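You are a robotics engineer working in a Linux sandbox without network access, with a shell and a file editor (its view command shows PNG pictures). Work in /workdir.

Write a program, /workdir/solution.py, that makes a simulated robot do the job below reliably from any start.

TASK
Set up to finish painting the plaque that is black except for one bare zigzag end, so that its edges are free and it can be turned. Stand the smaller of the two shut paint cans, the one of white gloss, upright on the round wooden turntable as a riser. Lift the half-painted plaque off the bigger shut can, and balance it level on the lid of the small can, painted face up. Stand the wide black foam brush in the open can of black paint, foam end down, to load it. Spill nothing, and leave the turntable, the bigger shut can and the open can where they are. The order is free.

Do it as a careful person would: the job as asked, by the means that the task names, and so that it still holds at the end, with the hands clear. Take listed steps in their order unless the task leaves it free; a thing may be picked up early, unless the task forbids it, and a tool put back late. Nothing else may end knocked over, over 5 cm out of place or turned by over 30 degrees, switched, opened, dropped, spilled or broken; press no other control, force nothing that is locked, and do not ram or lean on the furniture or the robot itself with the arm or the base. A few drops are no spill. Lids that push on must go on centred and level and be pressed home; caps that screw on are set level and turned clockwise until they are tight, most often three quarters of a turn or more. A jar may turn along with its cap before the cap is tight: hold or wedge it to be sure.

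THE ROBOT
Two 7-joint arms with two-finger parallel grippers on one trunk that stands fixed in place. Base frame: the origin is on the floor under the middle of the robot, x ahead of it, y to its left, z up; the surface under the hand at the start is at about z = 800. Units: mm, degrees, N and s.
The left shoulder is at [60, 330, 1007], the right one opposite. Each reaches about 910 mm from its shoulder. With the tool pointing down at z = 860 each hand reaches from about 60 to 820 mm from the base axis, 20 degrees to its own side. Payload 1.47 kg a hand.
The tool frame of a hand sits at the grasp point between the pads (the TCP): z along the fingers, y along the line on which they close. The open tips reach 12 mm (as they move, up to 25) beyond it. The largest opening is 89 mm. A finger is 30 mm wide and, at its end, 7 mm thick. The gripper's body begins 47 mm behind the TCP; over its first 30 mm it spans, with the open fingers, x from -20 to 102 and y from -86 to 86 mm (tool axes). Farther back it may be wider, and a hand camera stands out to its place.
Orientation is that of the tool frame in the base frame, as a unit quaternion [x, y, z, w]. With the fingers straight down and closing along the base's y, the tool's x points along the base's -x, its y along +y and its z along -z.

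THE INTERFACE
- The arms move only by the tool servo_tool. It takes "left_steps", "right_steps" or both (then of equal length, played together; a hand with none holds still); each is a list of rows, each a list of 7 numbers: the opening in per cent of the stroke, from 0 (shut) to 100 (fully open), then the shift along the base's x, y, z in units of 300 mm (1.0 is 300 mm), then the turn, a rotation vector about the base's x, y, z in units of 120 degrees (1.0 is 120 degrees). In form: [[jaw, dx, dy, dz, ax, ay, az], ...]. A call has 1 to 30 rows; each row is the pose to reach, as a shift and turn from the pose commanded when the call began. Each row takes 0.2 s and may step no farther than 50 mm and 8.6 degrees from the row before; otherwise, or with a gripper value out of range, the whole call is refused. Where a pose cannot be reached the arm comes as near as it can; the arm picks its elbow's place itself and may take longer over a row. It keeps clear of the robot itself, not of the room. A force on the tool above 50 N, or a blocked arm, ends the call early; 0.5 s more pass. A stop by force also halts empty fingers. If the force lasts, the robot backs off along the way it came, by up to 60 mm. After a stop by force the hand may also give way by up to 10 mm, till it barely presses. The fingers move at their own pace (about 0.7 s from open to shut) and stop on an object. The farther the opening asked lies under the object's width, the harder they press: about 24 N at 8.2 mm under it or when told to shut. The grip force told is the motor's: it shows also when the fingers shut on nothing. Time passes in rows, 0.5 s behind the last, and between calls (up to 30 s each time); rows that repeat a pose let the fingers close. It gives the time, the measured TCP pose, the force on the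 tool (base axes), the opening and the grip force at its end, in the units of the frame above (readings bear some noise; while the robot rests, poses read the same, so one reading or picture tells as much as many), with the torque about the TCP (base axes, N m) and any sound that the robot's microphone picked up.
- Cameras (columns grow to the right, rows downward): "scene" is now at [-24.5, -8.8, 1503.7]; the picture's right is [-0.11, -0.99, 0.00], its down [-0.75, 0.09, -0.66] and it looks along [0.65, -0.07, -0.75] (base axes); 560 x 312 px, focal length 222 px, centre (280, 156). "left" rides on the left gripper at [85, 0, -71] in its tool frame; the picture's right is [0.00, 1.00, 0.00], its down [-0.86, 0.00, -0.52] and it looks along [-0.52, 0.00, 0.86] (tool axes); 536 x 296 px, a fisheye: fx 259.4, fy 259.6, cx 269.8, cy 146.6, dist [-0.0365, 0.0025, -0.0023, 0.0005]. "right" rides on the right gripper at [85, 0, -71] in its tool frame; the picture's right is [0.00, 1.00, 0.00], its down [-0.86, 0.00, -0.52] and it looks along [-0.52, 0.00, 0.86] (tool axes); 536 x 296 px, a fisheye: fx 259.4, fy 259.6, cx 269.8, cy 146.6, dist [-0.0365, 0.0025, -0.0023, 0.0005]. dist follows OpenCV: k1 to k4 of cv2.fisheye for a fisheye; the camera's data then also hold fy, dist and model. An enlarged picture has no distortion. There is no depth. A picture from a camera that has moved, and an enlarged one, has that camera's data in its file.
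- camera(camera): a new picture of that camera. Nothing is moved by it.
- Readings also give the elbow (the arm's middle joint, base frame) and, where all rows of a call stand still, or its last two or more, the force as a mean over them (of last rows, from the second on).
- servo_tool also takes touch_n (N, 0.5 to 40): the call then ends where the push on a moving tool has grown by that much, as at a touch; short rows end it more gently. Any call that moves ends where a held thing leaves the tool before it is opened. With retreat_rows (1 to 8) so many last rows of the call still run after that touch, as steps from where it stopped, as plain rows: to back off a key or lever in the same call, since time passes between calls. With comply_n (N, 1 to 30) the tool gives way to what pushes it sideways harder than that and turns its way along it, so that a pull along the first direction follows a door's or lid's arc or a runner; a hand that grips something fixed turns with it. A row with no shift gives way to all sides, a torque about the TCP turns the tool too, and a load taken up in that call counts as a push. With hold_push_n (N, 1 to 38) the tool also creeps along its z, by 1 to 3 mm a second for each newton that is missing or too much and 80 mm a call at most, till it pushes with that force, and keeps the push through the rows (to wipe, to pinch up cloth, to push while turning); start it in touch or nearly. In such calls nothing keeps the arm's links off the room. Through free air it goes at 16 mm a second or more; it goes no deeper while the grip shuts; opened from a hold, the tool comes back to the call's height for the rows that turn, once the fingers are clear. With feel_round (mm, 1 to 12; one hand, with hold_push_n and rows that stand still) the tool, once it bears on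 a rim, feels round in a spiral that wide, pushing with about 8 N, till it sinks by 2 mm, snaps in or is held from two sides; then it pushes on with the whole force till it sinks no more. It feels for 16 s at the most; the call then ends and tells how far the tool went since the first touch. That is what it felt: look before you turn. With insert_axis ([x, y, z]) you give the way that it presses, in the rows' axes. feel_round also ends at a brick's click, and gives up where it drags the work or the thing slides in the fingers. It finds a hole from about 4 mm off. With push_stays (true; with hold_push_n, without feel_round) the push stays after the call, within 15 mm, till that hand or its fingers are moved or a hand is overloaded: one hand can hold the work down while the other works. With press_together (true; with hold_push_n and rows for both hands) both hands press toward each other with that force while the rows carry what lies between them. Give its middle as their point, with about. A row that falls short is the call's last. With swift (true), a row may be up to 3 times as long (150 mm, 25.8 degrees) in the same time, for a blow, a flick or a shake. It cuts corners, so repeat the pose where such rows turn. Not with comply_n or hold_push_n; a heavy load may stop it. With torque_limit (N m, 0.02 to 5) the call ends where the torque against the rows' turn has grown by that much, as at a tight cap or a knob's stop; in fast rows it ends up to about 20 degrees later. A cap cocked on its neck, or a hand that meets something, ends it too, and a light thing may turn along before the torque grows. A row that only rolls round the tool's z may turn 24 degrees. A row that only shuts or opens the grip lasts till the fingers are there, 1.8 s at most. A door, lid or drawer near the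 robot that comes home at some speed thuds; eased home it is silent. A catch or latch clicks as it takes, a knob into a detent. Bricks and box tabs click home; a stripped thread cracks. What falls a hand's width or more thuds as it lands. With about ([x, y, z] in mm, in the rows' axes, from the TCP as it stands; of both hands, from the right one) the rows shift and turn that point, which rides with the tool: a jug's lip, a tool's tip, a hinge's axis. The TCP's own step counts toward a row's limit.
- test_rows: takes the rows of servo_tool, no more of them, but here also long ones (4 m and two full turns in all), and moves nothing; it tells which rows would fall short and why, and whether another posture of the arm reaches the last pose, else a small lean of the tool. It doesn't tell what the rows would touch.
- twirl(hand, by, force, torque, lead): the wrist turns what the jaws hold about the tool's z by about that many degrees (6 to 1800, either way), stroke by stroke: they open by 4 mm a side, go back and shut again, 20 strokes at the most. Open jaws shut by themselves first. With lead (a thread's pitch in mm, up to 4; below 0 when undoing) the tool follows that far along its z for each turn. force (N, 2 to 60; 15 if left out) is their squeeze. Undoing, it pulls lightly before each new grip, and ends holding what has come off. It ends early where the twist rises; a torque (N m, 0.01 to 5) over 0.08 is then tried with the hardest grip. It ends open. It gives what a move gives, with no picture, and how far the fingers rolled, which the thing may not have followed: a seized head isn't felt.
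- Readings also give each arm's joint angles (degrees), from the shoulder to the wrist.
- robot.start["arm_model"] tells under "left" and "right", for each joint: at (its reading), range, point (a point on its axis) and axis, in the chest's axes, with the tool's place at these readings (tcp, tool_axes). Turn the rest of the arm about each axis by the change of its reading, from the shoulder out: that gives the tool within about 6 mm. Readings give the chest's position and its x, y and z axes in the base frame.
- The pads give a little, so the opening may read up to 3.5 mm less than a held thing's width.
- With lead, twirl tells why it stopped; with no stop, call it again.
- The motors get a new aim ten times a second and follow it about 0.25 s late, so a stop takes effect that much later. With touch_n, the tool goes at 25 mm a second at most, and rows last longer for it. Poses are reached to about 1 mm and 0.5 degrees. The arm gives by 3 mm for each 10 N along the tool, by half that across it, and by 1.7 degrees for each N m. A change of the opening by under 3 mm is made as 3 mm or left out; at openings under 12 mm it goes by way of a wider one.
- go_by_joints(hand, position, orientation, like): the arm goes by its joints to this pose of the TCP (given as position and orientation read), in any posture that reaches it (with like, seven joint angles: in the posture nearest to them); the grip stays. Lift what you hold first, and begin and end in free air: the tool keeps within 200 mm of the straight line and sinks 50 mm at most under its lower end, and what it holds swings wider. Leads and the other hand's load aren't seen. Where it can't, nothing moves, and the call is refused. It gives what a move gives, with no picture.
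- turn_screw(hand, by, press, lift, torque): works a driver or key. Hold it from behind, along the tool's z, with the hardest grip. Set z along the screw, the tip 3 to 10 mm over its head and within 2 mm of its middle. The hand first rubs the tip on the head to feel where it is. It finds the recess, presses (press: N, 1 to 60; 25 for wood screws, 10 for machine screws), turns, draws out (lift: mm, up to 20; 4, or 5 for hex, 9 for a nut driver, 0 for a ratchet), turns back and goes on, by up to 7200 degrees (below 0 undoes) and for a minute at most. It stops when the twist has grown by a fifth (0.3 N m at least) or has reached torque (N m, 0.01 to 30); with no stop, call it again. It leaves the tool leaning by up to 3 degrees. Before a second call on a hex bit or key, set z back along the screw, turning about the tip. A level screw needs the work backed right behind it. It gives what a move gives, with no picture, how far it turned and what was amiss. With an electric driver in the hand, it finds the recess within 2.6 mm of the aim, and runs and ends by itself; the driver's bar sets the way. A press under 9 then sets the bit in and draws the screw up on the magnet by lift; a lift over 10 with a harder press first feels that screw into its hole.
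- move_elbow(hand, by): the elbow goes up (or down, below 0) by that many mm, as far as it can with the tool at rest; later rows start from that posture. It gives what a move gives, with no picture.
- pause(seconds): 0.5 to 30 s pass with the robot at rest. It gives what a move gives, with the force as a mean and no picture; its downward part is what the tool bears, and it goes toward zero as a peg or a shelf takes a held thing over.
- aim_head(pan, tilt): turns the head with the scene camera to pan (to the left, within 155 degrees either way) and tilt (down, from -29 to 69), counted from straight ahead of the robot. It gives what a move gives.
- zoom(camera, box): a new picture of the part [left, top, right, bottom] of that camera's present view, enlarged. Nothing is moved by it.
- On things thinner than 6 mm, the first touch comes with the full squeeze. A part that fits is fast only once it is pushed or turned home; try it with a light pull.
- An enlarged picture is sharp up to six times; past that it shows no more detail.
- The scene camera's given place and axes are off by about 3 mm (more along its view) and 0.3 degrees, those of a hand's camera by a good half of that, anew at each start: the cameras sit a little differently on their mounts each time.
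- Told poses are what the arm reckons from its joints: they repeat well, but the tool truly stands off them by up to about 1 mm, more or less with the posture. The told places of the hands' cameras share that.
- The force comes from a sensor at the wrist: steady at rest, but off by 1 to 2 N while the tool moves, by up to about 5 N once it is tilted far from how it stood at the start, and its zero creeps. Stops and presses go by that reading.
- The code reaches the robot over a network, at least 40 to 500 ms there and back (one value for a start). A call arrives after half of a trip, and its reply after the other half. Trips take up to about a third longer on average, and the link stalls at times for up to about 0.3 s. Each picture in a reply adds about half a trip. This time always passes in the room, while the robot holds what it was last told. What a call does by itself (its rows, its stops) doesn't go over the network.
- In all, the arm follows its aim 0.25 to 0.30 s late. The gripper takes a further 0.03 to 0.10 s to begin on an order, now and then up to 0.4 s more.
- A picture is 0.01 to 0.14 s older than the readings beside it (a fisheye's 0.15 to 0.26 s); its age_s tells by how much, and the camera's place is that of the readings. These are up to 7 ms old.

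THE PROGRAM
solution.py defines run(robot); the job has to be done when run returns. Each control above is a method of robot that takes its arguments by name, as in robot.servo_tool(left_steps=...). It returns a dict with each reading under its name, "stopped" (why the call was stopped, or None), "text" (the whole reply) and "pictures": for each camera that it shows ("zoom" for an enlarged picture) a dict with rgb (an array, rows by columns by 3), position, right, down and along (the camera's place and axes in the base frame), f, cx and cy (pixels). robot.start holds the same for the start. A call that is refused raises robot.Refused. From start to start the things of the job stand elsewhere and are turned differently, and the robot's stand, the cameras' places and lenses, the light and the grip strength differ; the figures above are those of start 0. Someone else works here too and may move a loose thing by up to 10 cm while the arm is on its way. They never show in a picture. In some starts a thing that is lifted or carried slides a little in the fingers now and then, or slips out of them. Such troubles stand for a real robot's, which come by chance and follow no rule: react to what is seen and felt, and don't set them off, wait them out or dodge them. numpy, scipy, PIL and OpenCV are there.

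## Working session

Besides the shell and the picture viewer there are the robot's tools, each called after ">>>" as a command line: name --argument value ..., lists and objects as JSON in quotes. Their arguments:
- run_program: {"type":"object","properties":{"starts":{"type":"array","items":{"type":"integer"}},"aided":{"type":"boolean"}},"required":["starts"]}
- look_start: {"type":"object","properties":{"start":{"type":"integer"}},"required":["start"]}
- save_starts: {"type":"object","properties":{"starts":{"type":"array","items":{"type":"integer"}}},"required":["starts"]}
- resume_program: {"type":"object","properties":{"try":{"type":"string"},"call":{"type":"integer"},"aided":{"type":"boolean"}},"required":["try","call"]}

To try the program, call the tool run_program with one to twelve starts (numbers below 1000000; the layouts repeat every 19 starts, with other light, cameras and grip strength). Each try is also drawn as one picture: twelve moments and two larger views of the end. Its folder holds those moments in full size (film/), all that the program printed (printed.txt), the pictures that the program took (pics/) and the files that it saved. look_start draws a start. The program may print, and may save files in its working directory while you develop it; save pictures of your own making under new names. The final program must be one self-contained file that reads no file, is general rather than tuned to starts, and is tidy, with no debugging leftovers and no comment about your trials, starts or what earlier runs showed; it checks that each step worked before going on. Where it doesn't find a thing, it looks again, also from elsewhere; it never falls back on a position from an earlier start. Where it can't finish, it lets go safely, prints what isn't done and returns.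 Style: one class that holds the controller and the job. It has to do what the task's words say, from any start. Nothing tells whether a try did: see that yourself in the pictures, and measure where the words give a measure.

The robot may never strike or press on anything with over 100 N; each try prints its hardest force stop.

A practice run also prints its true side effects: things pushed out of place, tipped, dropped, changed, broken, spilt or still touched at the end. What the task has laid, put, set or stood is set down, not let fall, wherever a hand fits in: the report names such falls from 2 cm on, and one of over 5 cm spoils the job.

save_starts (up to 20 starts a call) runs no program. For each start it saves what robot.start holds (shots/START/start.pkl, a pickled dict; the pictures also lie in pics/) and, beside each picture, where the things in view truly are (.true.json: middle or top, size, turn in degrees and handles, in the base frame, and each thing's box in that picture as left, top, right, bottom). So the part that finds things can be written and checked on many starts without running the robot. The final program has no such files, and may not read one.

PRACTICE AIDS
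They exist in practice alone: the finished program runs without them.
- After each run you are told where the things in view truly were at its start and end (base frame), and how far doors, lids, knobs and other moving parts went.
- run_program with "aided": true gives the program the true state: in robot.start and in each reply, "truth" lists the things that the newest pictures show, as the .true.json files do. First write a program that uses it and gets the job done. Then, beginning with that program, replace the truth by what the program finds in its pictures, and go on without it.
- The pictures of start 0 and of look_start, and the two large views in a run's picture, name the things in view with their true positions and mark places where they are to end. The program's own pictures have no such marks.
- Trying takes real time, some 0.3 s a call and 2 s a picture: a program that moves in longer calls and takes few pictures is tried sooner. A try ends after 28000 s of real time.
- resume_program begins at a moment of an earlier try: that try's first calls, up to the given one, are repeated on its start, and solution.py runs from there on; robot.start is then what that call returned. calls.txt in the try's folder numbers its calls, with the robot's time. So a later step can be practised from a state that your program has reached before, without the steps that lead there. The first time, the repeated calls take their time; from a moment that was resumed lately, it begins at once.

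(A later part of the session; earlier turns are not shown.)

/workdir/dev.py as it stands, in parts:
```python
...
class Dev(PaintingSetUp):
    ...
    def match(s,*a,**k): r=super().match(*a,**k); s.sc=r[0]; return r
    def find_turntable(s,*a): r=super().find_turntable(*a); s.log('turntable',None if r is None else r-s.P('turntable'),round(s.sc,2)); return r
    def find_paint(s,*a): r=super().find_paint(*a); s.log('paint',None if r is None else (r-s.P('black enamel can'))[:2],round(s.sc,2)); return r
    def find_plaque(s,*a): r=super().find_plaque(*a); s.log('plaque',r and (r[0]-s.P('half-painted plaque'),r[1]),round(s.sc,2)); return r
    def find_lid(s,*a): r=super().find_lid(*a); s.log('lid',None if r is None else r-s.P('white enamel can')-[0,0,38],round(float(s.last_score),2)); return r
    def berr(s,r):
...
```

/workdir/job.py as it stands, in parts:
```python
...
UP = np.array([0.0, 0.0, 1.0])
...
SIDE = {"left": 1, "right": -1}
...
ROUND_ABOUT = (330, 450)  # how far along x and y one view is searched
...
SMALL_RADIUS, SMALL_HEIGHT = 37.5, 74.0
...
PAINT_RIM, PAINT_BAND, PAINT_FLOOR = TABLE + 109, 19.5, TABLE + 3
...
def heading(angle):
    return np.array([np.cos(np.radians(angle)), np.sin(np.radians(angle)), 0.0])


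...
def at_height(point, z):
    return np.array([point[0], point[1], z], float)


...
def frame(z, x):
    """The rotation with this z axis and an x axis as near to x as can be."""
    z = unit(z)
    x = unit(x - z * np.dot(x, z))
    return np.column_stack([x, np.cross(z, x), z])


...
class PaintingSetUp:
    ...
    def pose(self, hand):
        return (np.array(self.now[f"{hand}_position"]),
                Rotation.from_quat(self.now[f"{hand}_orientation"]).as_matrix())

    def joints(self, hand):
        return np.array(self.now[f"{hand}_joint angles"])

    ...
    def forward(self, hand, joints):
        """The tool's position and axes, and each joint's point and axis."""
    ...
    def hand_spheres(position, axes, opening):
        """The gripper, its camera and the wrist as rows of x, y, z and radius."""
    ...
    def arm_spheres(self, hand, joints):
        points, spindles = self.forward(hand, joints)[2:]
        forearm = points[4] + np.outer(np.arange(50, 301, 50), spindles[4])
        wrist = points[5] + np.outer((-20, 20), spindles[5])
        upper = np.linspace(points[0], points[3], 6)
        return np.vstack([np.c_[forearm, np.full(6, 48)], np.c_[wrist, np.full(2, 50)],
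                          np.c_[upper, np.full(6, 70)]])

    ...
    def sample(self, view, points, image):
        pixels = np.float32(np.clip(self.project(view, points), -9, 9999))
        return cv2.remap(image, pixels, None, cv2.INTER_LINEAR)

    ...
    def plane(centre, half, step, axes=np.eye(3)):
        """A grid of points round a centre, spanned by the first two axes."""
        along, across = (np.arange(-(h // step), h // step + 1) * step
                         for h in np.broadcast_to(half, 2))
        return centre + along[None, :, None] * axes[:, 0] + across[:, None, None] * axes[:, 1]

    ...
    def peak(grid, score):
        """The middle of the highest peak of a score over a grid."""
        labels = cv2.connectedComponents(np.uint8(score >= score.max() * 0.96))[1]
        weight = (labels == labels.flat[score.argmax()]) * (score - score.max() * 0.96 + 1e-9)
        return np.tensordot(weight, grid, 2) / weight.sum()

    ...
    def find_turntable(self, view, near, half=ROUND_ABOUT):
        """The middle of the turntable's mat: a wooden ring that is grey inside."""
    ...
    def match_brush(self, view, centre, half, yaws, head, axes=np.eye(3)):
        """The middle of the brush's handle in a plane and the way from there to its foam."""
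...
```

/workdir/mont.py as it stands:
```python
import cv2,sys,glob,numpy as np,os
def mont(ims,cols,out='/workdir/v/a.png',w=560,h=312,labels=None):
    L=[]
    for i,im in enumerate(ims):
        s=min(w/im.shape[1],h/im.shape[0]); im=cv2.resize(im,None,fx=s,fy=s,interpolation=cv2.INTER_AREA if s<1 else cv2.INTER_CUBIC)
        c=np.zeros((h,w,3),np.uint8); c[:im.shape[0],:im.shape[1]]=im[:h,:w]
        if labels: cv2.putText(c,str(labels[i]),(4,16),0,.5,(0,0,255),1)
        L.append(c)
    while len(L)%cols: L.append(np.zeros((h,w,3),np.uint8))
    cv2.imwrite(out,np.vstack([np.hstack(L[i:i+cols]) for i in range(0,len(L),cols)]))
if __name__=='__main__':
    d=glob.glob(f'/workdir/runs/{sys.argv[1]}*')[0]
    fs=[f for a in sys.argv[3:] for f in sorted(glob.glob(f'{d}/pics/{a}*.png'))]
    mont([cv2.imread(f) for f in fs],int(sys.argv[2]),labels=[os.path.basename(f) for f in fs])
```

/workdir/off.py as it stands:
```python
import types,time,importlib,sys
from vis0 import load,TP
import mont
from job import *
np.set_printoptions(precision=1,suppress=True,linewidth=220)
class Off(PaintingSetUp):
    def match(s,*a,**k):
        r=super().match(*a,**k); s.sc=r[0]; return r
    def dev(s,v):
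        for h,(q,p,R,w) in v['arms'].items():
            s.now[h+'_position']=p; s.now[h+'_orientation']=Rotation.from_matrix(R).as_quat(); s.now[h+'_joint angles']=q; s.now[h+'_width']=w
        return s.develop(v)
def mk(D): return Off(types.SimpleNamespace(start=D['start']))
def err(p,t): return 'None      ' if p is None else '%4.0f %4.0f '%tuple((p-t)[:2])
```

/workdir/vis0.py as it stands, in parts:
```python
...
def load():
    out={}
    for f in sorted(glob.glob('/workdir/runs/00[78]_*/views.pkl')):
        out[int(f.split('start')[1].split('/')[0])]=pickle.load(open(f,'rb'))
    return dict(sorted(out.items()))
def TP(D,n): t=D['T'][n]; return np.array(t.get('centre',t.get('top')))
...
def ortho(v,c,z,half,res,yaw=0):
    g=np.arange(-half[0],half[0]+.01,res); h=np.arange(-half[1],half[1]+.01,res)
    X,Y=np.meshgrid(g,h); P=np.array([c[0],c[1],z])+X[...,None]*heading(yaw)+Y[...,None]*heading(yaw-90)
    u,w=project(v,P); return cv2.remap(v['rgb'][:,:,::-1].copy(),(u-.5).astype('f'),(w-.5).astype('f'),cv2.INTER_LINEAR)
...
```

```bash
cd /workdir && sed -n 318,660p job.py
```

```text
                  self.cylinder(self.big_can, BIG_RADIUS, TABLE + BIG_HEIGHT)]
        if with_small_can and self.small_can is not None:
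            clouds.append(self.cylinder(self.small_can, SMALL_RADIUS, self.small_can[2]))
        return cKDTree(np.vstack(clouds))

    @staticmethod
    def clearance(obstacles, spheres, shift=0 * UP):
        """The least gap to the obstacles while the spheres go along a shift."""
        path = np.linspace(0 * UP, shift, int(np.linalg.norm(shift) / 12) + 1)
        return float((obstacles.query(spheres[:, :3] + path[:, None])[0] - spheres[:, 3]).min())

    def map_clutter(self, views):
        """Keep the space in which no view sees through to the bare table, known things aside."""
        grid = np.mgrid[380:1000:10, -200:800:10, TABLE + 50:TABLE + 250:10].reshape(3, -1).T
        seen, free = np.zeros(len(grid)), np.zeros(len(grid), bool)
        for view in views:
            grey, size = view["grey"], int(view["f"] / 3)
            table = cv2.morphologyEx(grey, cv2.MORPH_CLOSE, np.ones((size, size)))
            bare = (grey > 0.82 * table) & (grey > 0.55) & (view["warm"] < 0.3)
            bare = cv2.erode(np.float32(bare), np.ones((max(3, size // 16),) * 2)) * view["seen"]
            samples = self.sample(view, grid.reshape(100, -1, 3), np.dstack([view["seen"], bare]))
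            seen += samples.reshape(-1, 2)[:, 0] > 0.9
            free |= samples.reshape(-1, 2)[:, 1] > 0.9
        self.clutter = np.empty((0, 3))
        solid = grid[(seen >= 2) & ~free]
        self.clutter = solid[self.obstacles(self.plaque).query(solid)[0] > 35]

    # ---------------------------------------------------------------- seeing

    @staticmethod
    def project(view, points):
        local = (points - view["position"]) @ np.column_stack(
            [view["right"], view["down"], view["along"]])
        x, y, z = np.moveaxis(local, -1, 0)
        if "dist" in view:
            radius = np.hypot(x, y) + 1e-9
            angle = np.minimum(np.arctan2(radius, z), 1.6)
            scale = angle * np.polyval([*view["dist"][::-1], 1], angle ** 2) / radius
        else:
            scale = 1 / np.maximum(z, 1.0)
        return np.stack([view["cx"] - 0.5 + view["f"] * scale * x,
                         view["cy"] - 0.5 + view.get("fy", view["f"]) * scale * y], -1)

    def sample(self, view, points, image):
        pixels = np.float32(np.clip(self.project(view, points), -9, 9999))
        return cv2.remap(image, pixels, None, cv2.INTER_LINEAR)

    def blank_out(self, view, points):
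        """Mark as unseen what lies behind a convex body."""
        depth = (points - view["position"]) @ view["along"]
        if depth.min() > 10:
            outline = cv2.convexHull(np.int32(self.project(view, points).round()))
            cv2.fillConvexPoly(view["seen"], outline, 0)

    def develop(self, picture):
        """Sort a picture's colours against the white table, and blank out the robot itself."""
        view = dict(picture)
        rgb = np.float32(picture["rgb"])
        grey = rgb.mean(2)
        low, high = np.percentile(grey, [70, 92])
        rgb /= np.median(rgb[(grey >= low) & (grey <= high)], axis=0)
        warmth = (rgb[..., 0] - rgb[..., 2]) / (rgb[..., 0] + rgb[..., 2] + 0.3)
        view["grey"] = rgb.mean(2)
        view["warm"] = np.clip((warmth - 0.04) / 0.07, 0, 1)
        view["pale"] = view["warm"] * np.clip((0.3 - warmth) / 0.07, 0, 1)
        view["dark"] = np.clip((0.55 - view["grey"]) / 0.2, 0, 1) * (1 - view["warm"])
        view["plain"] = 1 - view["warm"] - view["dark"]
        view["seen"] = np.ones_like(grey)
        if "dist" in view:
            rows, columns = np.indices(grey.shape)
            view["seen"][np.hypot(columns - view["cx"], rows - view["cy"]) > 0.98 * view["f"]] = 0
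        ball = np.array([unit(way) for way in product((-1, 0, 1), repeat=3) if any(way)])
        for hand in HANDS:
            for *centre, radius in np.vstack([
                    self.hand_spheres(*self.pose(hand), self.now[f"{hand}_width"]),
                    self.arm_spheres(hand, self.joints(hand))]):
                self.blank_out(view, centre + 1.1 * radius * ball)
        return view

    def look_head(self, target, half=None):
        """A view from the head, enlarged to this many mm either side of the target if given."""
        camera = self.robot.start["pictures"]["scene"]
        way = target - camera["position"]
        tilt = float(np.degrees(np.arcsin(-unit(way)[2])))
        self.call("aim_head", pan=bearing(way), tilt=min(68.0, tilt))
        if half is None:
            return self.develop(self.call("camera", camera="scene")["pictures"]["scene"])
        middle = np.array([camera["cx"], camera["cy"]])
        size = middle * min(1, camera["f"] * half / np.linalg.norm(way) / camera["cx"])
        box = np.r_[middle - size, middle + size].round().astype(int).tolist()
        return self.develop(self.call("zoom", camera="scene", box=box)["pictures"]["zoom"])

    def look_hand(self, hand):
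        return self.develop(self.call("camera", camera=hand)["pictures"][hand])

    def viewpoint(self, hand, target, offset):
        """A pose in which the hand's camera looks at a target from this offset."""
        place, mount = self.mount[hand]
        for upright in (1, -1):
            axes = frame(-offset, upright * np.cross(UP, offset)) @ mount.T
            position = target + offset - axes @ place
            joints = self.posture(hand, position, axes)
            if joints is not None and joints[3] < 160 and abs(joints[4]) < 60:
                return position, axes
        return None

    def look_down(self, hand, target, height):
        """A view of a target from the hand, from the first side that suits the arm, or None."""
        home = self.homeward(hand, target)
        sides = [away * home for away in (150, 40, 260)]
        if apart(target, self.arm[hand]["point"][0]) < 450:
            sides = [np.array([0, SIDE[hand] * away, 0.0]) for away in (240, 100)]
        for side in sides:
            pose = self.viewpoint(hand, target, side + height * UP)
            if pose is not None:
                self.jaw[hand] = WIDE
                self.approach(hand, *pose)
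                return self.look_hand(hand)
        return None

    def looks(self, hand, near, spots=5):
        """Views from the head and from a hand: of one place first, then round about it."""
        for x, y in ((0, 0), (0, 1), (0, -1), (1, 0), (-1, 0))[:spots]:
            spot = np.array([np.clip(near[0] + 250 * x, 280, 900),
                             near[1] + 250 * y * SIDE[hand], TABLE])
            self.park([hand])
            yield self.look_head(spot, 520), spot
            view = self.look_down(hand, spot, 450)
            if view is not None:
                yield view, spot

    @staticmethod
    def plane(centre, half, step, axes=np.eye(3)):
        """A grid of points round a centre, spanned by the first two axes."""
        along, across = (np.arange(-(h // step), h // step + 1) * step
                         for h in np.broadcast_to(half, 2))
        return centre + along[None, :, None] * axes[:, 0] + across[:, None, None] * axes[:, 1]

    @staticmethod
    def peak(grid, score):
        """The middle of the highest peak of a score over a grid."""
        labels = cv2.connectedComponents(np.uint8(score >= score.max() * 0.96))[1]
        weight = (labels == labels.flat[score.argmax()]) * (score - score.max() * 0.96 + 1e-9)
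        return np.tensordot(weight, grid, 2) / weight.sum()

    def match(self, view, centre, half, step, shape, size, yaws=(0.0,), axes=np.eye(3)):
        """Score, place and yaw of the best match of a shape within half of a centre.

        shape(u, v) lists the parts of the thing, within size of its middle, each as
        a colour, whether that colour belongs there, and a mask.
        """
        grid = self.plane(centre, np.add(half, size), step, axes)
        x, y = np.moveaxis(self.plane(0 * UP, size, step), -1, 0)[:2]
        inner = (slice(len(x) // 2, -(len(x) // 2)),) * 2
        seen = self.sample(view, grid, view["seen"])
        layers = {colour: 0.5 + seen * (self.sample(view, grid, view[colour]) - 0.5)
                  for colour, _, _ in shape(x, y)}
        best = None
        for yaw in yaws:
            cos, sin = heading(yaw)[:2]
            score = 1.0
            for colour, wanted, mask in shape(cos * x + sin * y, cos * y - sin * x):
                share = cv2.filter2D(layers[colour], -1, np.float32(mask / mask.sum()))[inner]
                score = score * np.clip(share if wanted else 1 - share, 0, 1)
            if best is None or score.max() > best[0].max():
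                best = score, float(yaw)
        return float(best[0].max()), self.peak(grid[inner], best[0]), best[1]

    # ---------------------------------------------------------------- finding things

    @staticmethod
    def from_axis(view, top, depth, u, v):
        """How far points of a plane seem to be from an upright axis reaching down from top."""
        eye = view["position"] - top
        foot = eye[:2] * depth / (eye[2] + depth)
        share = np.clip((u * foot[0] + v * foot[1]) / (foot @ foot + 1e-6), 0, 1)
        return np.hypot(u - share * foot[0], v - share * foot[1])

    def find_turntable(self, view, near, half=ROUND_ABOUT):
        """The middle of the turntable's mat: a wooden ring that is grey inside."""
        centre = at_height(near, TRAY_RIM)

        def shape(u, v):
            r = np.hypot(u, v) - TRAY_RADIUS
            outside = self.from_axis(view, centre, TRAY_DEPTH, u, v) - TRAY_RADIUS
            return [("warm", True, abs(r + 6) < 6), ("warm", False, abs(outside - 5) < 5),
                    ("plain", True, abs(r + 40) < 15)]

        for within, step in ((half, 4), (20, 1.5)):
            score, centre, _ = self.match(view, centre, within, step, shape, 190)
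        return at_height(centre, TRAY_MAT) if score > 0.3 else None

    def find_paint(self, view, near, half=ROUND_ABOUT):
        """The middle of the open can's mouth: a black disc with a black band under it."""
        centre = at_height(near, PAINT_RIM)

        def shape(u, v):
            r = self.from_axis(view, centre, PAINT_BAND, u, v) - BIG_RADIUS
            return [("dark", True, r < -10), ("dark", True, abs(r + 5) <= 5),
                    ("dark", False, abs(r - 5) <= 5)]

        for within, step in ((half, 3), (20, 1)):
            score, centre, _ = self.match(view, centre, within, step, shape, 110)
        return centre if score > 0.5 else None

    def find_plaque(self, view, near, half=ROUND_ABOUT, yaws=range(0, 360, 6)):
        """The plaque's middle, at the height of near, and the bearing of its bare end."""
        def shape(u, v):
            u, v = -u, abs(v) - PLAQUE_HALF[1]
            return [("dark", True, (abs(u - 40) < 110) & (v < 0)),
                    ("warm", True, (abs(u + 150) < 20) & (v < 0)),
                    ("plain", False, (abs(u) < 160) & (abs(v + 6) < 6)),
                    ("dark", False, (abs(u) < 160) & (abs(v - 6) < 6)),
                    ("plain", False, (abs(abs(u) - 165) < 12) & (v < 0)),
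                    ("plain", True, (abs(abs(u) - 189) < 12) & (v < 0))]

        _, centre, yaw = self.match(view, near, half, 5, shape, 215, yaws)
        score, centre, yaw = self.match(view, centre, 14, 1.5, shape, 215, yaw + np.arange(-4, 5))
        return (centre, yaw) if score > 0.2 else None

    def find_lid(self, view, near, half=ROUND_ABOUT):
        """The middle of the small can's lid, at the height of near: edges in rings round it."""
        step = 1.0 if np.max(half) < 150 else 1.5
        grid = self.plane(near, np.add(half, 45), step)
        seen = cv2.erode(self.sample(view, grid, view["seen"]), np.ones((7, 7)))
        grey = cv2.GaussianBlur(self.sample(view, grid, view["grey"]), (0, 0), 0.8)
        slope = (np.gradient(grey, axis=1) + 1j * np.gradient(grey, axis=0)) / step
        edges = seen * slope ** 2 / (abs(slope) ** 2 + 0.015 ** 2)
        offsets = self.plane(0 * UP, 45, step) @ [1, 1j, 0]
        ring = (abs(offsets) > 24) & (abs(offsets) < SMALL_RADIUS + 1)
        kernel = ring * np.exp(2j * np.angle(offsets)) / ring.sum()
        score = sum(cv2.filter2D(np.float32(part(edges)), -1, np.float32(part(kernel)))
                    for part in (np.real, np.imag))
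        self.last_score = score.max()
        return self.peak(grid, score) if score.max() > 0.46 else None

    def match_brush(self, view, centre, half, yaws, head, axes=np.eye(3)):
        """The middle of the brush's handle in a plane and the way from there to its foam."""
        def shape(u, v):
            v, end = abs(v), u + HANDLE_HALF
            return [("pale", True, (abs(u) < HANDLE_HALF) & (v < 4.5)),
                    ("pale", False, (abs(u) < HANDLE_HALF) & (abs(v - 11) < 4.5)),
                    ("dark", True, (abs(u - HANDLE_HALF - 35) < 20) & (v < head)),
                    ("pale", True, (abs(abs(u) - HANDLE_HALF + 15) < 15) & (v < 4.5)),
                    ("pale", False, (abs(end + 12) < 12) & (v < 4.5))]

        _, centre, yaw = self.match(view, centre, half, 3, shape, 132, yaws, axes)
        score, centre, yaw = self.match(view, centre, 12, 1, shape, 132,
                                        yaw + np.arange(-4, 4.1, 0.5), axes)
        self.last_score = score
        return (centre, axes @ heading(yaw)) if score > 0.25 else None

    def find_brush(self, view, near, half=ROUND_ABOUT):
        """The brush where it would be if it lay flat on the table."""
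        view = dict(view, seen=view["seen"].copy())
        self.blank_out(view, self.slab(*self.plaque))
        return self.match_brush(view, at_height(near, TABLE + 8), half, range(0, 360, 5), head=22)

    def seek(self, finder, hand, near, spots=5):
        """Take one look after another until the finder finds its thing, else give None."""
        finds = (finder(view, spot) for view, spot in self.looks(hand, near, spots))
        return next((found for found in finds if found is not None), None)

    def survey(self):
        """Find the plaque and the things that stay where they are."""
        ahead = np.array([600.0, 0, TABLE])
        self.turntable = self.seek(self.find_turntable, "right", ahead - [0, 200, 0])
        self.paint = self.seek(self.find_paint, "left", ahead + [150, 200, 0])
        self.plaque = self.seek(
            lambda view, spot: self.find_plaque(view, at_height(spot, PLAQUE_FROM)),
            "left", ahead - [200, 0, 0])
        for name, found in (("turntable", self.turntable), ("open can", self.paint),
                            ("plaque", self.plaque)):
            if found is None:
                raise RuntimeError(f"the {name} is not to be seen")
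        self.big_can = self.plaque[0]
        self.brush = self.seek(self.find_brush, "left", ahead + [0, 130, 0], spots=2)

    # ---------------------------------------------------------------- the small can

    def can_grasp(self, lid):
        """The gap left and the tool's axes for the roomiest grasp of the can from above."""
        obstacles = self.obstacles(self.plaque)

        def rate(yaw):
            spheres = self.hand_spheres(lid - CAN_GRIP * UP, frame(-UP, heading(yaw)), WIDE)
            return min(25, self.clearance(obstacles, spheres, 130 * UP))

        yaw = max(range(-180, 61, 15), key=lambda yaw: rate(yaw) - abs(yaw + 90) / 30)
        return rate(yaw), frame(-UP, heading(yaw))

    def hover_over_can(self, view, spot):
        """Find the can in a view, hold the hand over it, and give its lid as seen from there."""
        lid = self.find_lid(view, self.turntable + SMALL_HEIGHT * UP, 80)
        if lid is None:
            lid = self.find_lid(view, at_height(spot, TABLE + SMALL_HEIGHT))
        for _ in range(TRIES):
            if lid is None or self.posture("right", lid + 125 * UP, self.can_grasp(lid)[1]) is None:
                return None
            self.jaw["right"] = WIDE
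            self.approach("right", lid + 125 * UP, self.can_grasp(lid)[1])
            before, lid = lid, self.find_lid(self.look_hand("right"), lid, 120)
            if lid is not None and apart(lid, before) < 15:
                self.small_can = lid
                return lid
        return None

    def carry_can(self, lid):
        gap, axes = self.can_grasp(lid)
        if gap < 3:
            raise RuntimeError("there is no room for the hand round the small can")
        grasp = lid - CAN_GRIP * UP
        self.move({"right": (lid + 35 * UP, axes)})
        self.move({"right": (grasp, axes)}, step=8, touch_n=6)
        self.take(["right"], 2 * SMALL_RADIUS - 1)

        goal = self.turntable + (SMALL_HEIGHT - CAN_GRIP) * UP
        obstacles = self.obstacles(self.plaque)
        for z in goal[2] + np.array([35, 70, 105]):
            start = at_height(grasp, z)
            spheres = np.vstack([self.hand_spheres(start, axes, WIDE),
                                 [*start - 5 * UP, SMALL_RADIUS + 8]])
            if self.clearance(obstacles, spheres, at_height(goal, z) - start) > min(gap, 15) - 3:
                break
        self.move({"right": (start, axes)}, step=25)
        self.move({"right": (at_height(goal, z), axes)})
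        self.move({"right": (goal + 25 * UP, axes)}, step=25)
        if not self.servo({"right": (goal - 12 * UP, axes)}, step=3, touch_n=3.5):
            raise RuntimeError("the can did not come down on the turntable")
        self.release(["right"])
        self.withdraw(["right"])

    def stand_can(self):
        """Stand the small can on the turntable, drawing the plaque aside if that covers it."""
        view = self.look_down("right", self.turntable, 380)
        centre = view and self.find_turntable(view, self.turntable, 60)
        if centre is not None:
            self.turntable = centre
        near = self.small_can if self.small_can is not None else self.big_can - [0, 350, 0]
        lid = self.seek(self.hover_over_can, "right", near, spots=2)
        if lid is not None and self.can_grasp(lid)[0] > 8:
            return self.carry_can(lid)
```

```bash
cd /workdir && cat vis0.py && ls runs/011_start3 runs/011_start3/pics | head -80; python3 - <<'E'
import pickle
D=pickle.load(open('/workdir/runs/011_start3/views.pkl','rb'))
for i,v in enumerate(D['V']): print(i,v['n'],v['rgb'].shape,v['by'][-3:],v.get('model'),round(v['f']))
E
```

```text
import pickle,glob,numpy as np,cv2,mont
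from core0 import *
def load():
    out={}
    for f in sorted(glob.glob('/workdir/runs/00[78]_*/views.pkl')):
        out[int(f.split('start')[1].split('/')[0])]=pickle.load(open(f,'rb'))
    return dict(sorted(out.items()))
def TP(D,n): t=D['T'][n]; return np.array(t.get('centre',t.get('top')))
def project(v,P):
    d=(P-v['position'])@np.column_stack([v['right'],v['down'],v['along']]); x,y,z=np.moveaxis(d,-1,0)
    if 'dist' in v:
        r=np.hypot(x,y)+1e-9; a=np.arctan2(r,z); k=a*np.polyval([*v['dist'][::-1],1],a*a)/r
    else: k=1/np.maximum(z,1e-3)
    return v['cx']+v['f']*k*x, v['cy']+v.get('fy',v['f'])*k*y
def ortho(v,c,z,half,res,yaw=0):
    g=np.arange(-half[0],half[0]+.01,res); h=np.arange(-half[1],half[1]+.01,res)
    X,Y=np.meshgrid(g,h); P=np.array([c[0],c[1],z])+X[...,None]*heading(yaw)+Y[...,None]*heading(yaw-90)
    u,w=project(v,P); return cv2.remap(v['rgb'][:,:,::-1].copy(),(u-.5).astype('f'),(w-.5).astype('f'),cv2.INTER_LINEAR)
if __name__=='__main__':
    DD=load(); ims=[]
    for s in (0,2,4,8,12,13,17,18):
        D=DD[s]; ims.append(ortho(D['V']['Lcan'],TP(D,'black enamel can'),909,(70,70),.5))
    for s in (0,2,4,8,11,13,16,18):
        D=DD[s]; ims.append(ortho(D['V']['Rcan'],TP(D,'white enamel can'),873,(70,70),.5))
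    mont.mont(ims,8,'v/a.png',200,200)
    a=cv2.imread('v/a.png')
    b=np.hstack([ortho(DD[3]['V'][k],TP(DD[3],'half-painted plaque'),930,(224,80),.56,-90)[:,:800] for k in ('Snc','Lpl')])
    c=np.hstack([cv2.resize(ortho(DD[s]['V']['Lbrush'],TP(DD[s],'wide foam brush'),810,(160,80),.8,DD[s]['T']['wide foam brush']['yaw']),(400,200)) for s in (0,8,9,14)])
    cv2.imwrite('v/a.png',np.vstack([a,b,c]))
runs/011_start3:
calls.txt
film
film.png
log.txt
pics
printed.txt
solution.py
views.pkl

runs/011_start3/pics:
000_left.json
000_left.png
000_right.json
000_right.png
000_scene.json
000_scene.png
010_zoom.json
010_zoom.png
012_zoom.json
012_zoom.png
015_zoom.json
015_zoom.png
017_zoom.json
017_zoom.png
020_zoom.json
020_zoom.png
025_left.json
025_left.png
031_zoom.json
031_zoom.png
036_left.json
036_left.png
042_zoom.json
042_zoom.png
047_left.json
047_left.png
053_zoom.json
053_zoom.png
058_left.json
058_left.png
066_right.json
066_right.png
071_zoom.json
071_zoom.png
076_right.json
076_right.png
081_zoom.json
081_zoom.png
085_right.json
085_right.png
088_right.json
088_right.png
108_zoom.json
108_zoom.png
110_zoom.json
110_zoom.png
120_zoom.json
120_zoom.png
128_zoom.json
128_zoom.png
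145_zoom.json
145_zoom.png
147_zoom.json
147_zoom.png
158_zoom.json
158_zoom.png
165_zoom.json
165_zoom.png
183_zoom.json
183_zoom.png
185_zoom.json
185_zoom.png
189_left.json
189_left.png
195_zoom.json
195_zoom.png
199_left.json
199_left.png
205_zoom.json
0 8 (312, 560, 3) ['<genexpr>', 'looks', 'look_head'] None 514
1 10 (312, 560, 3) ['<genexpr>', 'looks', 'look_head'] None 573
2 12 (312, 560, 3) ['<genexpr>', 'looks', 'look_head'] None 438
3 14 (312, 560, 3) ['<genexpr>', 'looks', 'look_head'] None 508
4 16 (312, 560, 3) ['attempt', 'load_brush', 'look_head'] None 428
5 20 (296, 536, 3) ['load_brush', 'look_down', 'look_hand'] fisheye 259
6 25 (312, 560, 3) ['attempt', 'load_brush', 'look_head'] None 428
7 29 (296, 536, 3) ['load_brush', 'look_down', 'look_hand'] fisheye 259
8 34 (312, 560, 3) ['attempt', 'load_brush', 'look_head'] None 428
9 38 (296, 536, 3) ['load_brush', 'look_down', 'look_hand'] fisheye 259
10 43 (312, 560, 3) ['attempt', 'load_brush', 'look_head'] None 428
11 47 (296, 536, 3) ['load_brush', 'look_down', 'look_hand'] fisheye 259
12 54 (296, 536, 3) ['stand_can', 'look_down', 'look_hand'] fisheye 259
13 58 (312, 560, 3) ['<genexpr>', 'looks', 'look_head'] None 450
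14 62 (296, 536, 3) ['looks', 'look_down', 'look_hand'] fisheye 259
15 66 (312, 560, 3) ['<genexpr>', 'looks', 'look_head'] None 516
16 69 (296, 536, 3) ['looks', 'look_down', 'look_hand'] fisheye 259
17 72 (296, 536, 3) ['<genexpr>', 'hover_over_can', 'look_hand'] fisheye 259
18 88 (312, 560, 3) ['attempt', 'can_stands', 'look_head'] None 844
19 90 (312, 560, 3) ['take_plaque', 'see_plaque', 'look_head'] None 573
20 98 (312, 560, 3) ['take_plaque', 'see_plaque', 'look_head'] None 573
21 104 (312, 560, 3) ['balance_plaque', 'see_plaque', 'look_head'] None 725
22 119 (312, 560, 3) ['plaque_balanced', 'see_plaque', 'look_head'] None 733
23 121 (312, 560, 3) ['take_plaque', 'see_plaque', 'look_head'] None 733
24 130 (312, 560, 3) ['take_plaque', 'see_plaque', 'look_head'] None 744
25 136 (312, 560, 3) ['balance_plaque', 'see_plaque', 'look_head'] None 725
26 152 (312, 560, 3) ['plaque_balanced', 'see_plaque', 'look_head'] None 733
27 154 (312, 560, 3) ['attempt', 'load_brush', 'look_head'] None 428
28 158 (296, 536, 3) ['load_brush', 'look_down', 'look_hand'] fisheye 259
29 163 (312, 560, 3) ['attempt', 'load_brush', 'look_head'] None 428
30 167 (296, 536, 3) ['load_brush', 'look_down', 'look_hand'] fisheye 259
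31 172 (312, 560, 3) ['attempt', 'load_brush', 'look_head'] None 428
32 176 (296, 536, 3) ['load_brush', 'look_down', 'look_hand'] fisheye 259
33 181 (312, 560, 3) ['attempt', 'load_brush', 'look_head'] None 428
34 185 (296, 536, 3) ['load_brush', 'look_down', 'look_hand'] fisheye 259
35 190 (312, 560, 3) ['plaque_balanced', 'see_plaque', 'look_head'] None 733
```

```bash
cd /workdir && cat > o2.py <<'E'
import pickle,glob,types
from off import *
def run(name):
    D=pickle.load(open(glob.glob(f'/workdir/runs/{name}/views.pkl')[0],'rb')); return D,mk(D)
def TT(v,n):
    t=v['truth'][n]; return np.array(t.get('centre',t.get('top')))
def layers(w):
    a=np.dstack([w['dark'],w['pale'],w['warm']])*255; a=a*(.3+.7*w['seen'][...,None])+80*(1-w['seen'][...,None]); return np.uint8(np.clip(a,0,255))
def bgr(v): return v['rgb'][:,:,::-1].copy()
E
python3 - <<'E'
from o2 import *
D,b=run('011_start3'); ims=[]
for i in (5,12,21,22):
    v=D['V'][i]; w=b.dev(v); ims+= [bgr(v),layers(w)]
mont.mont(ims,2,w=700,h=390)
E
```

```text
(no output)
```

View /workdir/v/a.png

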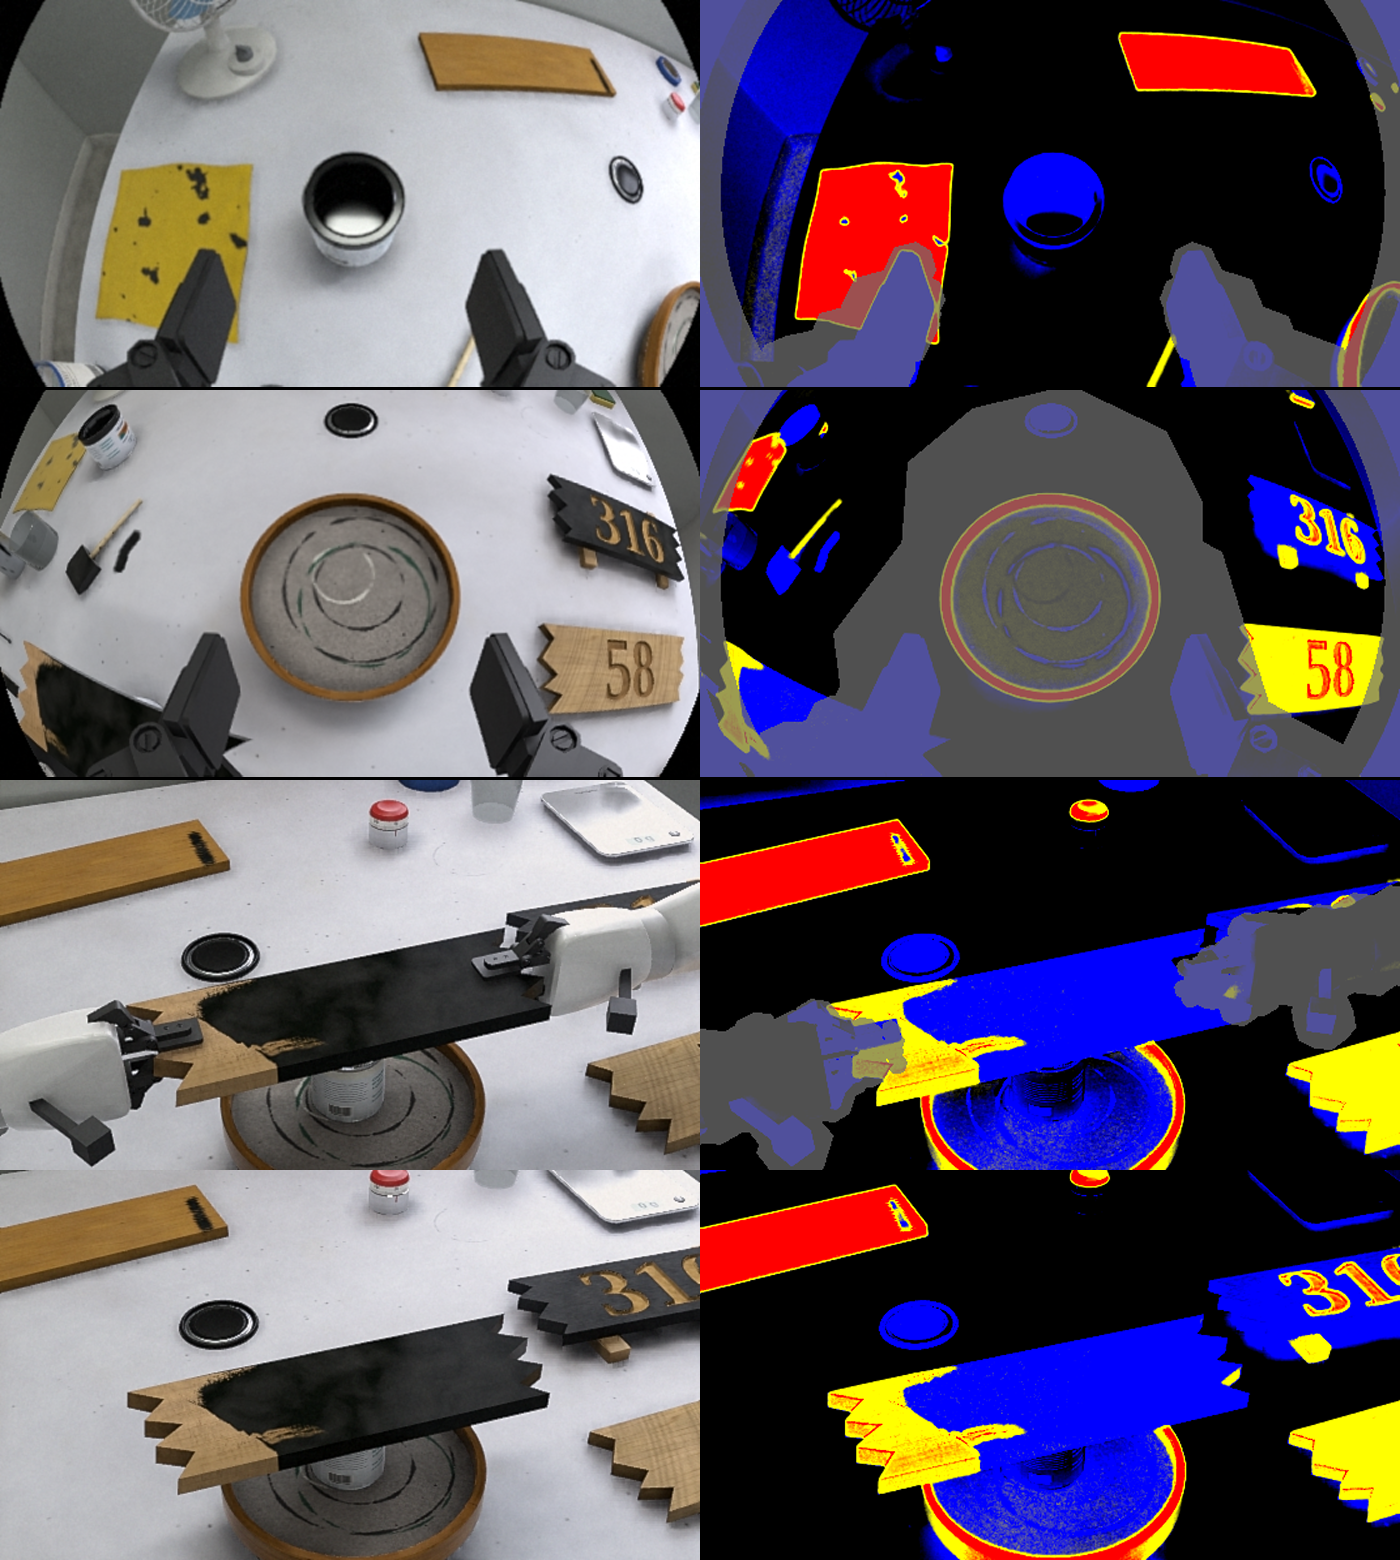

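```bash
cd /workdir && python3 - <<'E'
from o2 import *
from vis0 import ortho
D,b=run('011_start3')
v=D['V'][12]; w=b.dev(v)
for hand in HANDS:
    S=np.vstack([b.hand_spheres(*b.pose(hand), 88), b.arm_spheres(hand,b.joints(hand))])
    L=(S[:,:3]-v['position'])@np.column_stack([v['right'],v['down'],v['along']])
    if hand=='right': print(np.c_[L,S[:,3]][[*range(9),*range(-14,0)]])
    print(b.forward(hand,b.joints(hand))[2:])
ims=[]
for s in (3,8,15):
    D,b=run(f'011_start{s}')
    for v in D['V']:
        if v['by'][-3]=='load_brush' and 'dist' in v:
            ims.append(ortho(v,TT(v,'black enamel can'),909,(90,90),.5)); break
    for v in D['V']:
        if v['by'][-2]=='load_brush':
            ims.append(ortho(v,TT(v,'black enamel can'),909,(90,90),.5)); break
mont.mont(ims,6,w=260,h=260)
E
```

```text
(array([[  59.8,  329.7, 1007.2],
       [  59.8,  329.7, 1007.2],
       [  11.6,  269.2, 1289.8],
       [  41.2,  310.4, 1303.6],
       [ 240.7,  588.8, 1381. ],
       [ 240.7,  588.8, 1381. ],
       [ 285.1,  650.9, 1284.3]]), array([[ 0. ,  0. , -1. ],
       [-0.8,  0.6,  0. ],
       [ 0.2,  0.2, -1. ],
       [-0.8,  0.6, -0. ],
       [-0.6, -0.8,  0. ],
       [-0.8,  0.6,  0. ],
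       [ 0. , -0. ,  1. ]]))
[[  -1.6   70.    48.    26. ]
 [  -1.7   90.7   13.8   45. ]
 [  -1.7  111.5  -20.4   46. ]
 [  -1.8  134.8  -58.9   50. ]
 [  -1.8  158.2  -97.3   50. ]
 [  -1.9  176.4 -127.3   50. ]
 [  -1.8    1.3  -12.4   27. ]
 [  -1.7   38.5   -6.2   22. ]
 [  -1.6  128.3   42.4   24. ]
 [  -1.8  189.1  -38.5   48. ]
 [  -1.6  149.    -8.6   48. ]
 [  -1.4  108.9   21.2   48. ]
 [  -1.2   68.8   51.1   48. ]
 [  -0.9   28.6   80.9   48. ]
 [  -0.7  -11.5  110.8   48. ]
 [  17.9  229.4  -68.2   50. ]
 [ -22.1  229.   -68.4   50. ]
 [  -3.   450.    69.7   70. ]
 [  -3.2  470.    13.6   70. ]
 [  -3.3  490.1  -42.4   70. ]
 [  -3.4  510.2  -98.5   70. ]
 [  -3.6  530.2 -154.6   70. ]
 [  -3.7  550.3 -210.6   70. ]]
(array([[  59.8, -330.3, 1007.2],
       [  59.8, -330.3, 1007.2],
       [-166.1, -368.1, 1190. ],
       [-133.7, -362.8, 1231.1],
       [ 212.4, -305.2, 1216.6],
       [ 212.4, -305.2, 1216.6],
       [ 334. , -285.3, 1218.2]]), array([[ 0. ,  0. ,  1. ],
       [-0.2,  1. ,  0. ],
       [-0.8, -0.1,  0.6],
       [-0.2,  1. ,  0. ],
       [ 1. ,  0.2, -0.3],
       [-0.2,  1. ,  0. ],
       [ 0.8,  0.1, -0.6]]))
```

View /workdir/v/a.png

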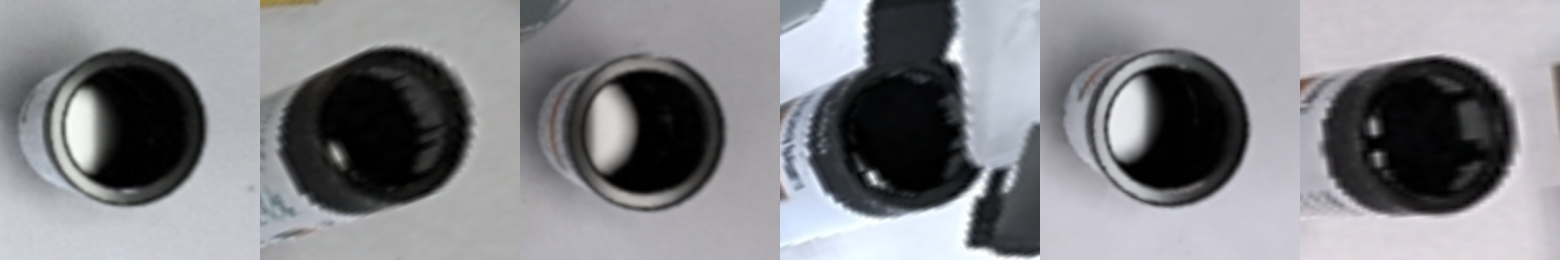

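```bash
cd /workdir && python3 - <<'E'
import re
s=open('job.py').read()
s=s.replace("forearm = points[4] + np.outer(np.arange(50, 301, 50), spindles[4])","forearm = points[4] + np.outer(np.arange(50, 301, 50), SIDE[hand] * spindles[4])")
old=s[s.index("    def find_lid("):s.index("    def match_brush(")]
new='''    def match_rings(self, view, near, half, inner, outer):
        """Score and middle of the best set of edges that run in level rings of these radii."""
        step = 1.0 if np.max(half) < 150 else 1.5
        grid = self.plane(near, np.add(half, outer + 6), step)
        seen = cv2.erode(self.sample(view, grid, view["seen"]), np.ones((7, 7)))
        grey = cv2.GaussianBlur(self.sample(view, grid, view["grey"]), (0, 0), 0.8)
        slope = (np.gradient(grey, axis=1) + 1j * np.gradient(grey, axis=0)) / step
        edges = seen * slope ** 2 / (abs(slope) ** 2 + 0.015 ** 2)
        offsets = self.plane(0 * UP, outer + 6, step) @ [1, 1j, 0]
        ring = (abs(offsets) > inner) & (abs(offsets) < outer)
        kernel = ring * np.exp(2j * np.angle(offsets)) / ring.sum()
        score = sum(cv2.filter2D(np.float32(part(edges)), -1, np.float32(part(kernel)))
                    for part in (np.real, np.imag))
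        return float(score.max()), self.peak(grid, score)

    def find_lid(self, view, near, half=ROUND_ABOUT):
        """The middle of the small can's lid, at the height of near."""
        score, centre = self.match_rings(view, near, half, 24, SMALL_RADIUS + 1)
        return centre if score > 0.46 else None

'''
s=s.replace(old,new).replace("        self.last_score = score\n","")
open('job.py','w').write(s)
d=open('dev.py').read()
d=d.replace("round(float(s.last_score),2)","round(s.sc,2)").replace("    def find_turntable(","    def match_rings(s,*a): r=super().match_rings(*a); s.sc=r[0]; return r\n    def find_turntable(",1)
open('dev.py','w').write(d)
d=open('off.py').read()
d=d.replace("    def dev(","    def match_rings(s,*a): r=super().match_rings(*a); s.sc=r[0]; return r\n    def dev(",1)
open('off.py','w').write(d)
E
python3 - <<'E'
from o2 import *
for s in (3,8,15):
    D,b=run(f'011_start{s}')
    for v in D['V']:
        if v['by'][-3]=='load_brush' and 'dist' in v:
            w=b.dev(v); t=at_height(TT(v,'black enamel can'),PAINT_RIM)
            print(s,[(lambda r:(round(r[0],2),err(r[1],t)))(b.match_rings(w,t+[20,10,0],120,i,o)) for i,o in ((40,57),(38,59),(42,57))]); break
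    for v in D['V']:
        if v['by'][-3]=='stand_can':
            w=b.dev(v); t=TT(v,'turntable'); print(s,'turntable',err(b.find_turntable(w,t+[10,5,0],60),t),b.sc)
DD=load()
for s,D in DD.items():
    b=mk(D); v=D['V']['Lcan']; w=b.dev(v); t=at_height(TP(D,'black enamel can'),PAINT_RIM)
    print(s,'dist' in v,round(v['f']),[(lambda r:(round(r[0],2),err(r[1],t)))(b.match_rings(w,t+[20,10,0],120,i,o)) for i,o in ((40,57),(38,59),(42,57))])
print(list(D['V']))
E
```

```text
3 [(0.67, '  -2    2 '), (0.63, '  -3    1 '), (0.68, '  -2    2 ')]
3 turntable    2   -1  0.6161126494407654
8 [(0.73, '  -3   -2 '), (0.69, '  -3   -2 '), (0.73, '  -3   -2 ')]
8 turntable    3    5  0.6003375053405762
15 [(0.71, '  -1    1 '), (0.67, '  -1    1 '), (0.71, '   0    1 ')]
15 turntable    3   -2  0.6232198476791382Traceback (most recent call last):
  File "<stdin>", line 13, in <module>
KeyError: 'Lcan'
```

```bash
cd /workdir && python3 - <<'E'
from o2 import *
DD=load()
for s,D in DD.items():
    b=mk(D)
    if 'Lcan' not in D['V']: print(s,list(D['V'])); continue
    v=D['V']['Lcan']; w=b.dev(v); t=at_height(TP(D,'black enamel can'),PAINT_RIM)
    print(s,'dist' in v,round(v['f']),[(lambda r:(round(r[0],2),err(r[1],t)))(b.match_rings(w,t+[20,10,0],120,i,o)) for i,o in ((40,57),(42,57))])
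print(list(D['V']))
E
python3 - <<'E'
import sys; sys.path.insert(0,'/workdir')
from o2 import *
from vis0 import ortho
ims=[]
for s in (3,8,15):
    D,b=run(f'011_start{s}')
    for tag in ('take_plaque','balance_plaque','plaque_balanced'):
        v=[v for v in D['V'] if v['by'][-3]==tag][0]; w=b.dev(v); t=TT(v,'half-painted plaque')
        g=b.plane(t+9.5*UP,(230,110),1,frame(UP,heading(90)))
        im=b.sample(w,g,w['grey']); ims.append(cv2.applyColorMap(np.uint8(np.clip(im*400,0,255)),cv2.COLORMAP_TURBO)[::-1].copy())
        cv2.rectangle(ims[-1],(30,45),(430,175),(255,255,255),1)
        print(s,tag,t,np.percentile(im[60:160,50:290],[5,50,95]).round(2).tolist())
mont.mont(ims,3,w=461,h=221)
E
```

```text
0 ['S0', 'Snc', 'Sfr', 'Sfl', 'L1', 'L2', 'Lbrush', 'Lpl', 'R1', 'Rcan', 'R2']
1 ['S0', 'Snc', 'Sfr', 'Sfl', 'L1', 'L2', 'Lbrush', 'Lpl', 'R1', 'Rcan', 'R2']
2 False 790 [(0.61, '  -1    0 '), (0.66, '   0    0 ')]
3 ['S0', 'Snc', 'Sfr', 'Sfl', 'L1', 'L2', 'Lbrush', 'Lpl', 'R1', 'Rcan', 'R2']
4 ['S0', 'Snc', 'Sfr', 'Sfl', 'L1', 'L2', 'Lbrush', 'Lpl', 'R1', 'Rcan', 'R2']
5 ['S0', 'Snc', 'Sfr', 'Sfl', 'L1', 'L2', 'Lbrush', 'Lpl', 'R1', 'Rcan', 'R2']
6 ['S0', 'Snc', 'Sfr', 'Sfl', 'L1', 'L2', 'Lbrush', 'Lpl', 'R1', 'Rcan', 'R2']
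7 ['S0', 'Snc', 'Sfr', 'Sfl', 'L1', 'L2', 'Lbrush', 'Lpl', 'R1', 'Rcan', 'R2']
8 ['S0', 'Snc', 'Sfr', 'Sfl', 'L1', 'L2', 'Lpl', 'R1', 'Rcan', 'R2']
9 ['S0', 'Snc', 'Sfr', 'Sfl', 'L1', 'L2', 'Lbrush', 'Lpl', 'R1', 'Rcan', 'R2']
10 ['S0', 'Snc', 'Sfr', 'Sfl', 'L1', 'L2', 'Lbrush', 'Lpl', 'R1', 'Rcan', 'R2']
11 ['S0', 'Snc', 'Sfr', 'Sfl', 'L1', 'L2', 'Lbrush', 'Lpl', 'R1', 'Rcan', 'R2']
12 False 801 [(0.65, '  -3   -2 '), (0.67, '  -2   -2 ')]
13 ['S0', 'Snc', 'Sfr', 'Sfl', 'L1', 'L2', 'Lbrush', 'Lpl', 'R1', 'Rcan', 'R2']
14 ['S0', 'Snc', 'Sfr', 'Sfl', 'L1', 'L2', 'Lbrush', 'Lpl', 'R1', 'Rcan', 'R2']
16 ['S0', 'Snc', 'Sfr', 'Sfl', 'L1', 'L2', 'Lbrush', 'Lpl', 'R1', 'Rcan', 'R2']
17 ['S0', 'Snc', 'Sfr', 'Sfl', 'L1', 'L2', 'Lbrush', 'Lpl', 'R1', 'Rcan', 'R2']
18 False 801 [(0.64, '  -3   -1 '), (0.68, '  -2   -1 ')]
34 ['S0', 'Snc', 'Sfr', 'Sfl', 'L1', 'L2', 'Lbrush', 'Lpl', 'R1', 'Rcan', 'R2']
['S0', 'Snc', 'Sfr', 'Sfl', 'L1', 'L2', 'Lbrush', 'Lpl', 'R1', 'Rcan', 'R2']
3 take_plaque [330.  20. 921.] [0.14, 0.19, 0.23]
3 balance_plaque [ 600. -240.  967.] [0.06, 0.18, 0.29]
3 plaque_balanced [ 600. -240.  942.] [0.06, 0.2, 0.26]
8 take_plaque [330. -30. 921.] [0.14, 0.22, 0.26]
8 balance_plaque [ 597. -302.  966.] [0.1, 0.23, 0.29]
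8 plaque_balanced [ 597. -302.  942.] [0.1, 0.23, 0.27]
15 take_plaque [330. -30. 921.] [0.13, 0.2, 0.24]
15 balance_plaque [ 597. -297.  968.] [0.07, 0.19, 0.25]
15 plaque_balanced [ 598. -297.  942.] [0.07, 0.2, 0.24]
```

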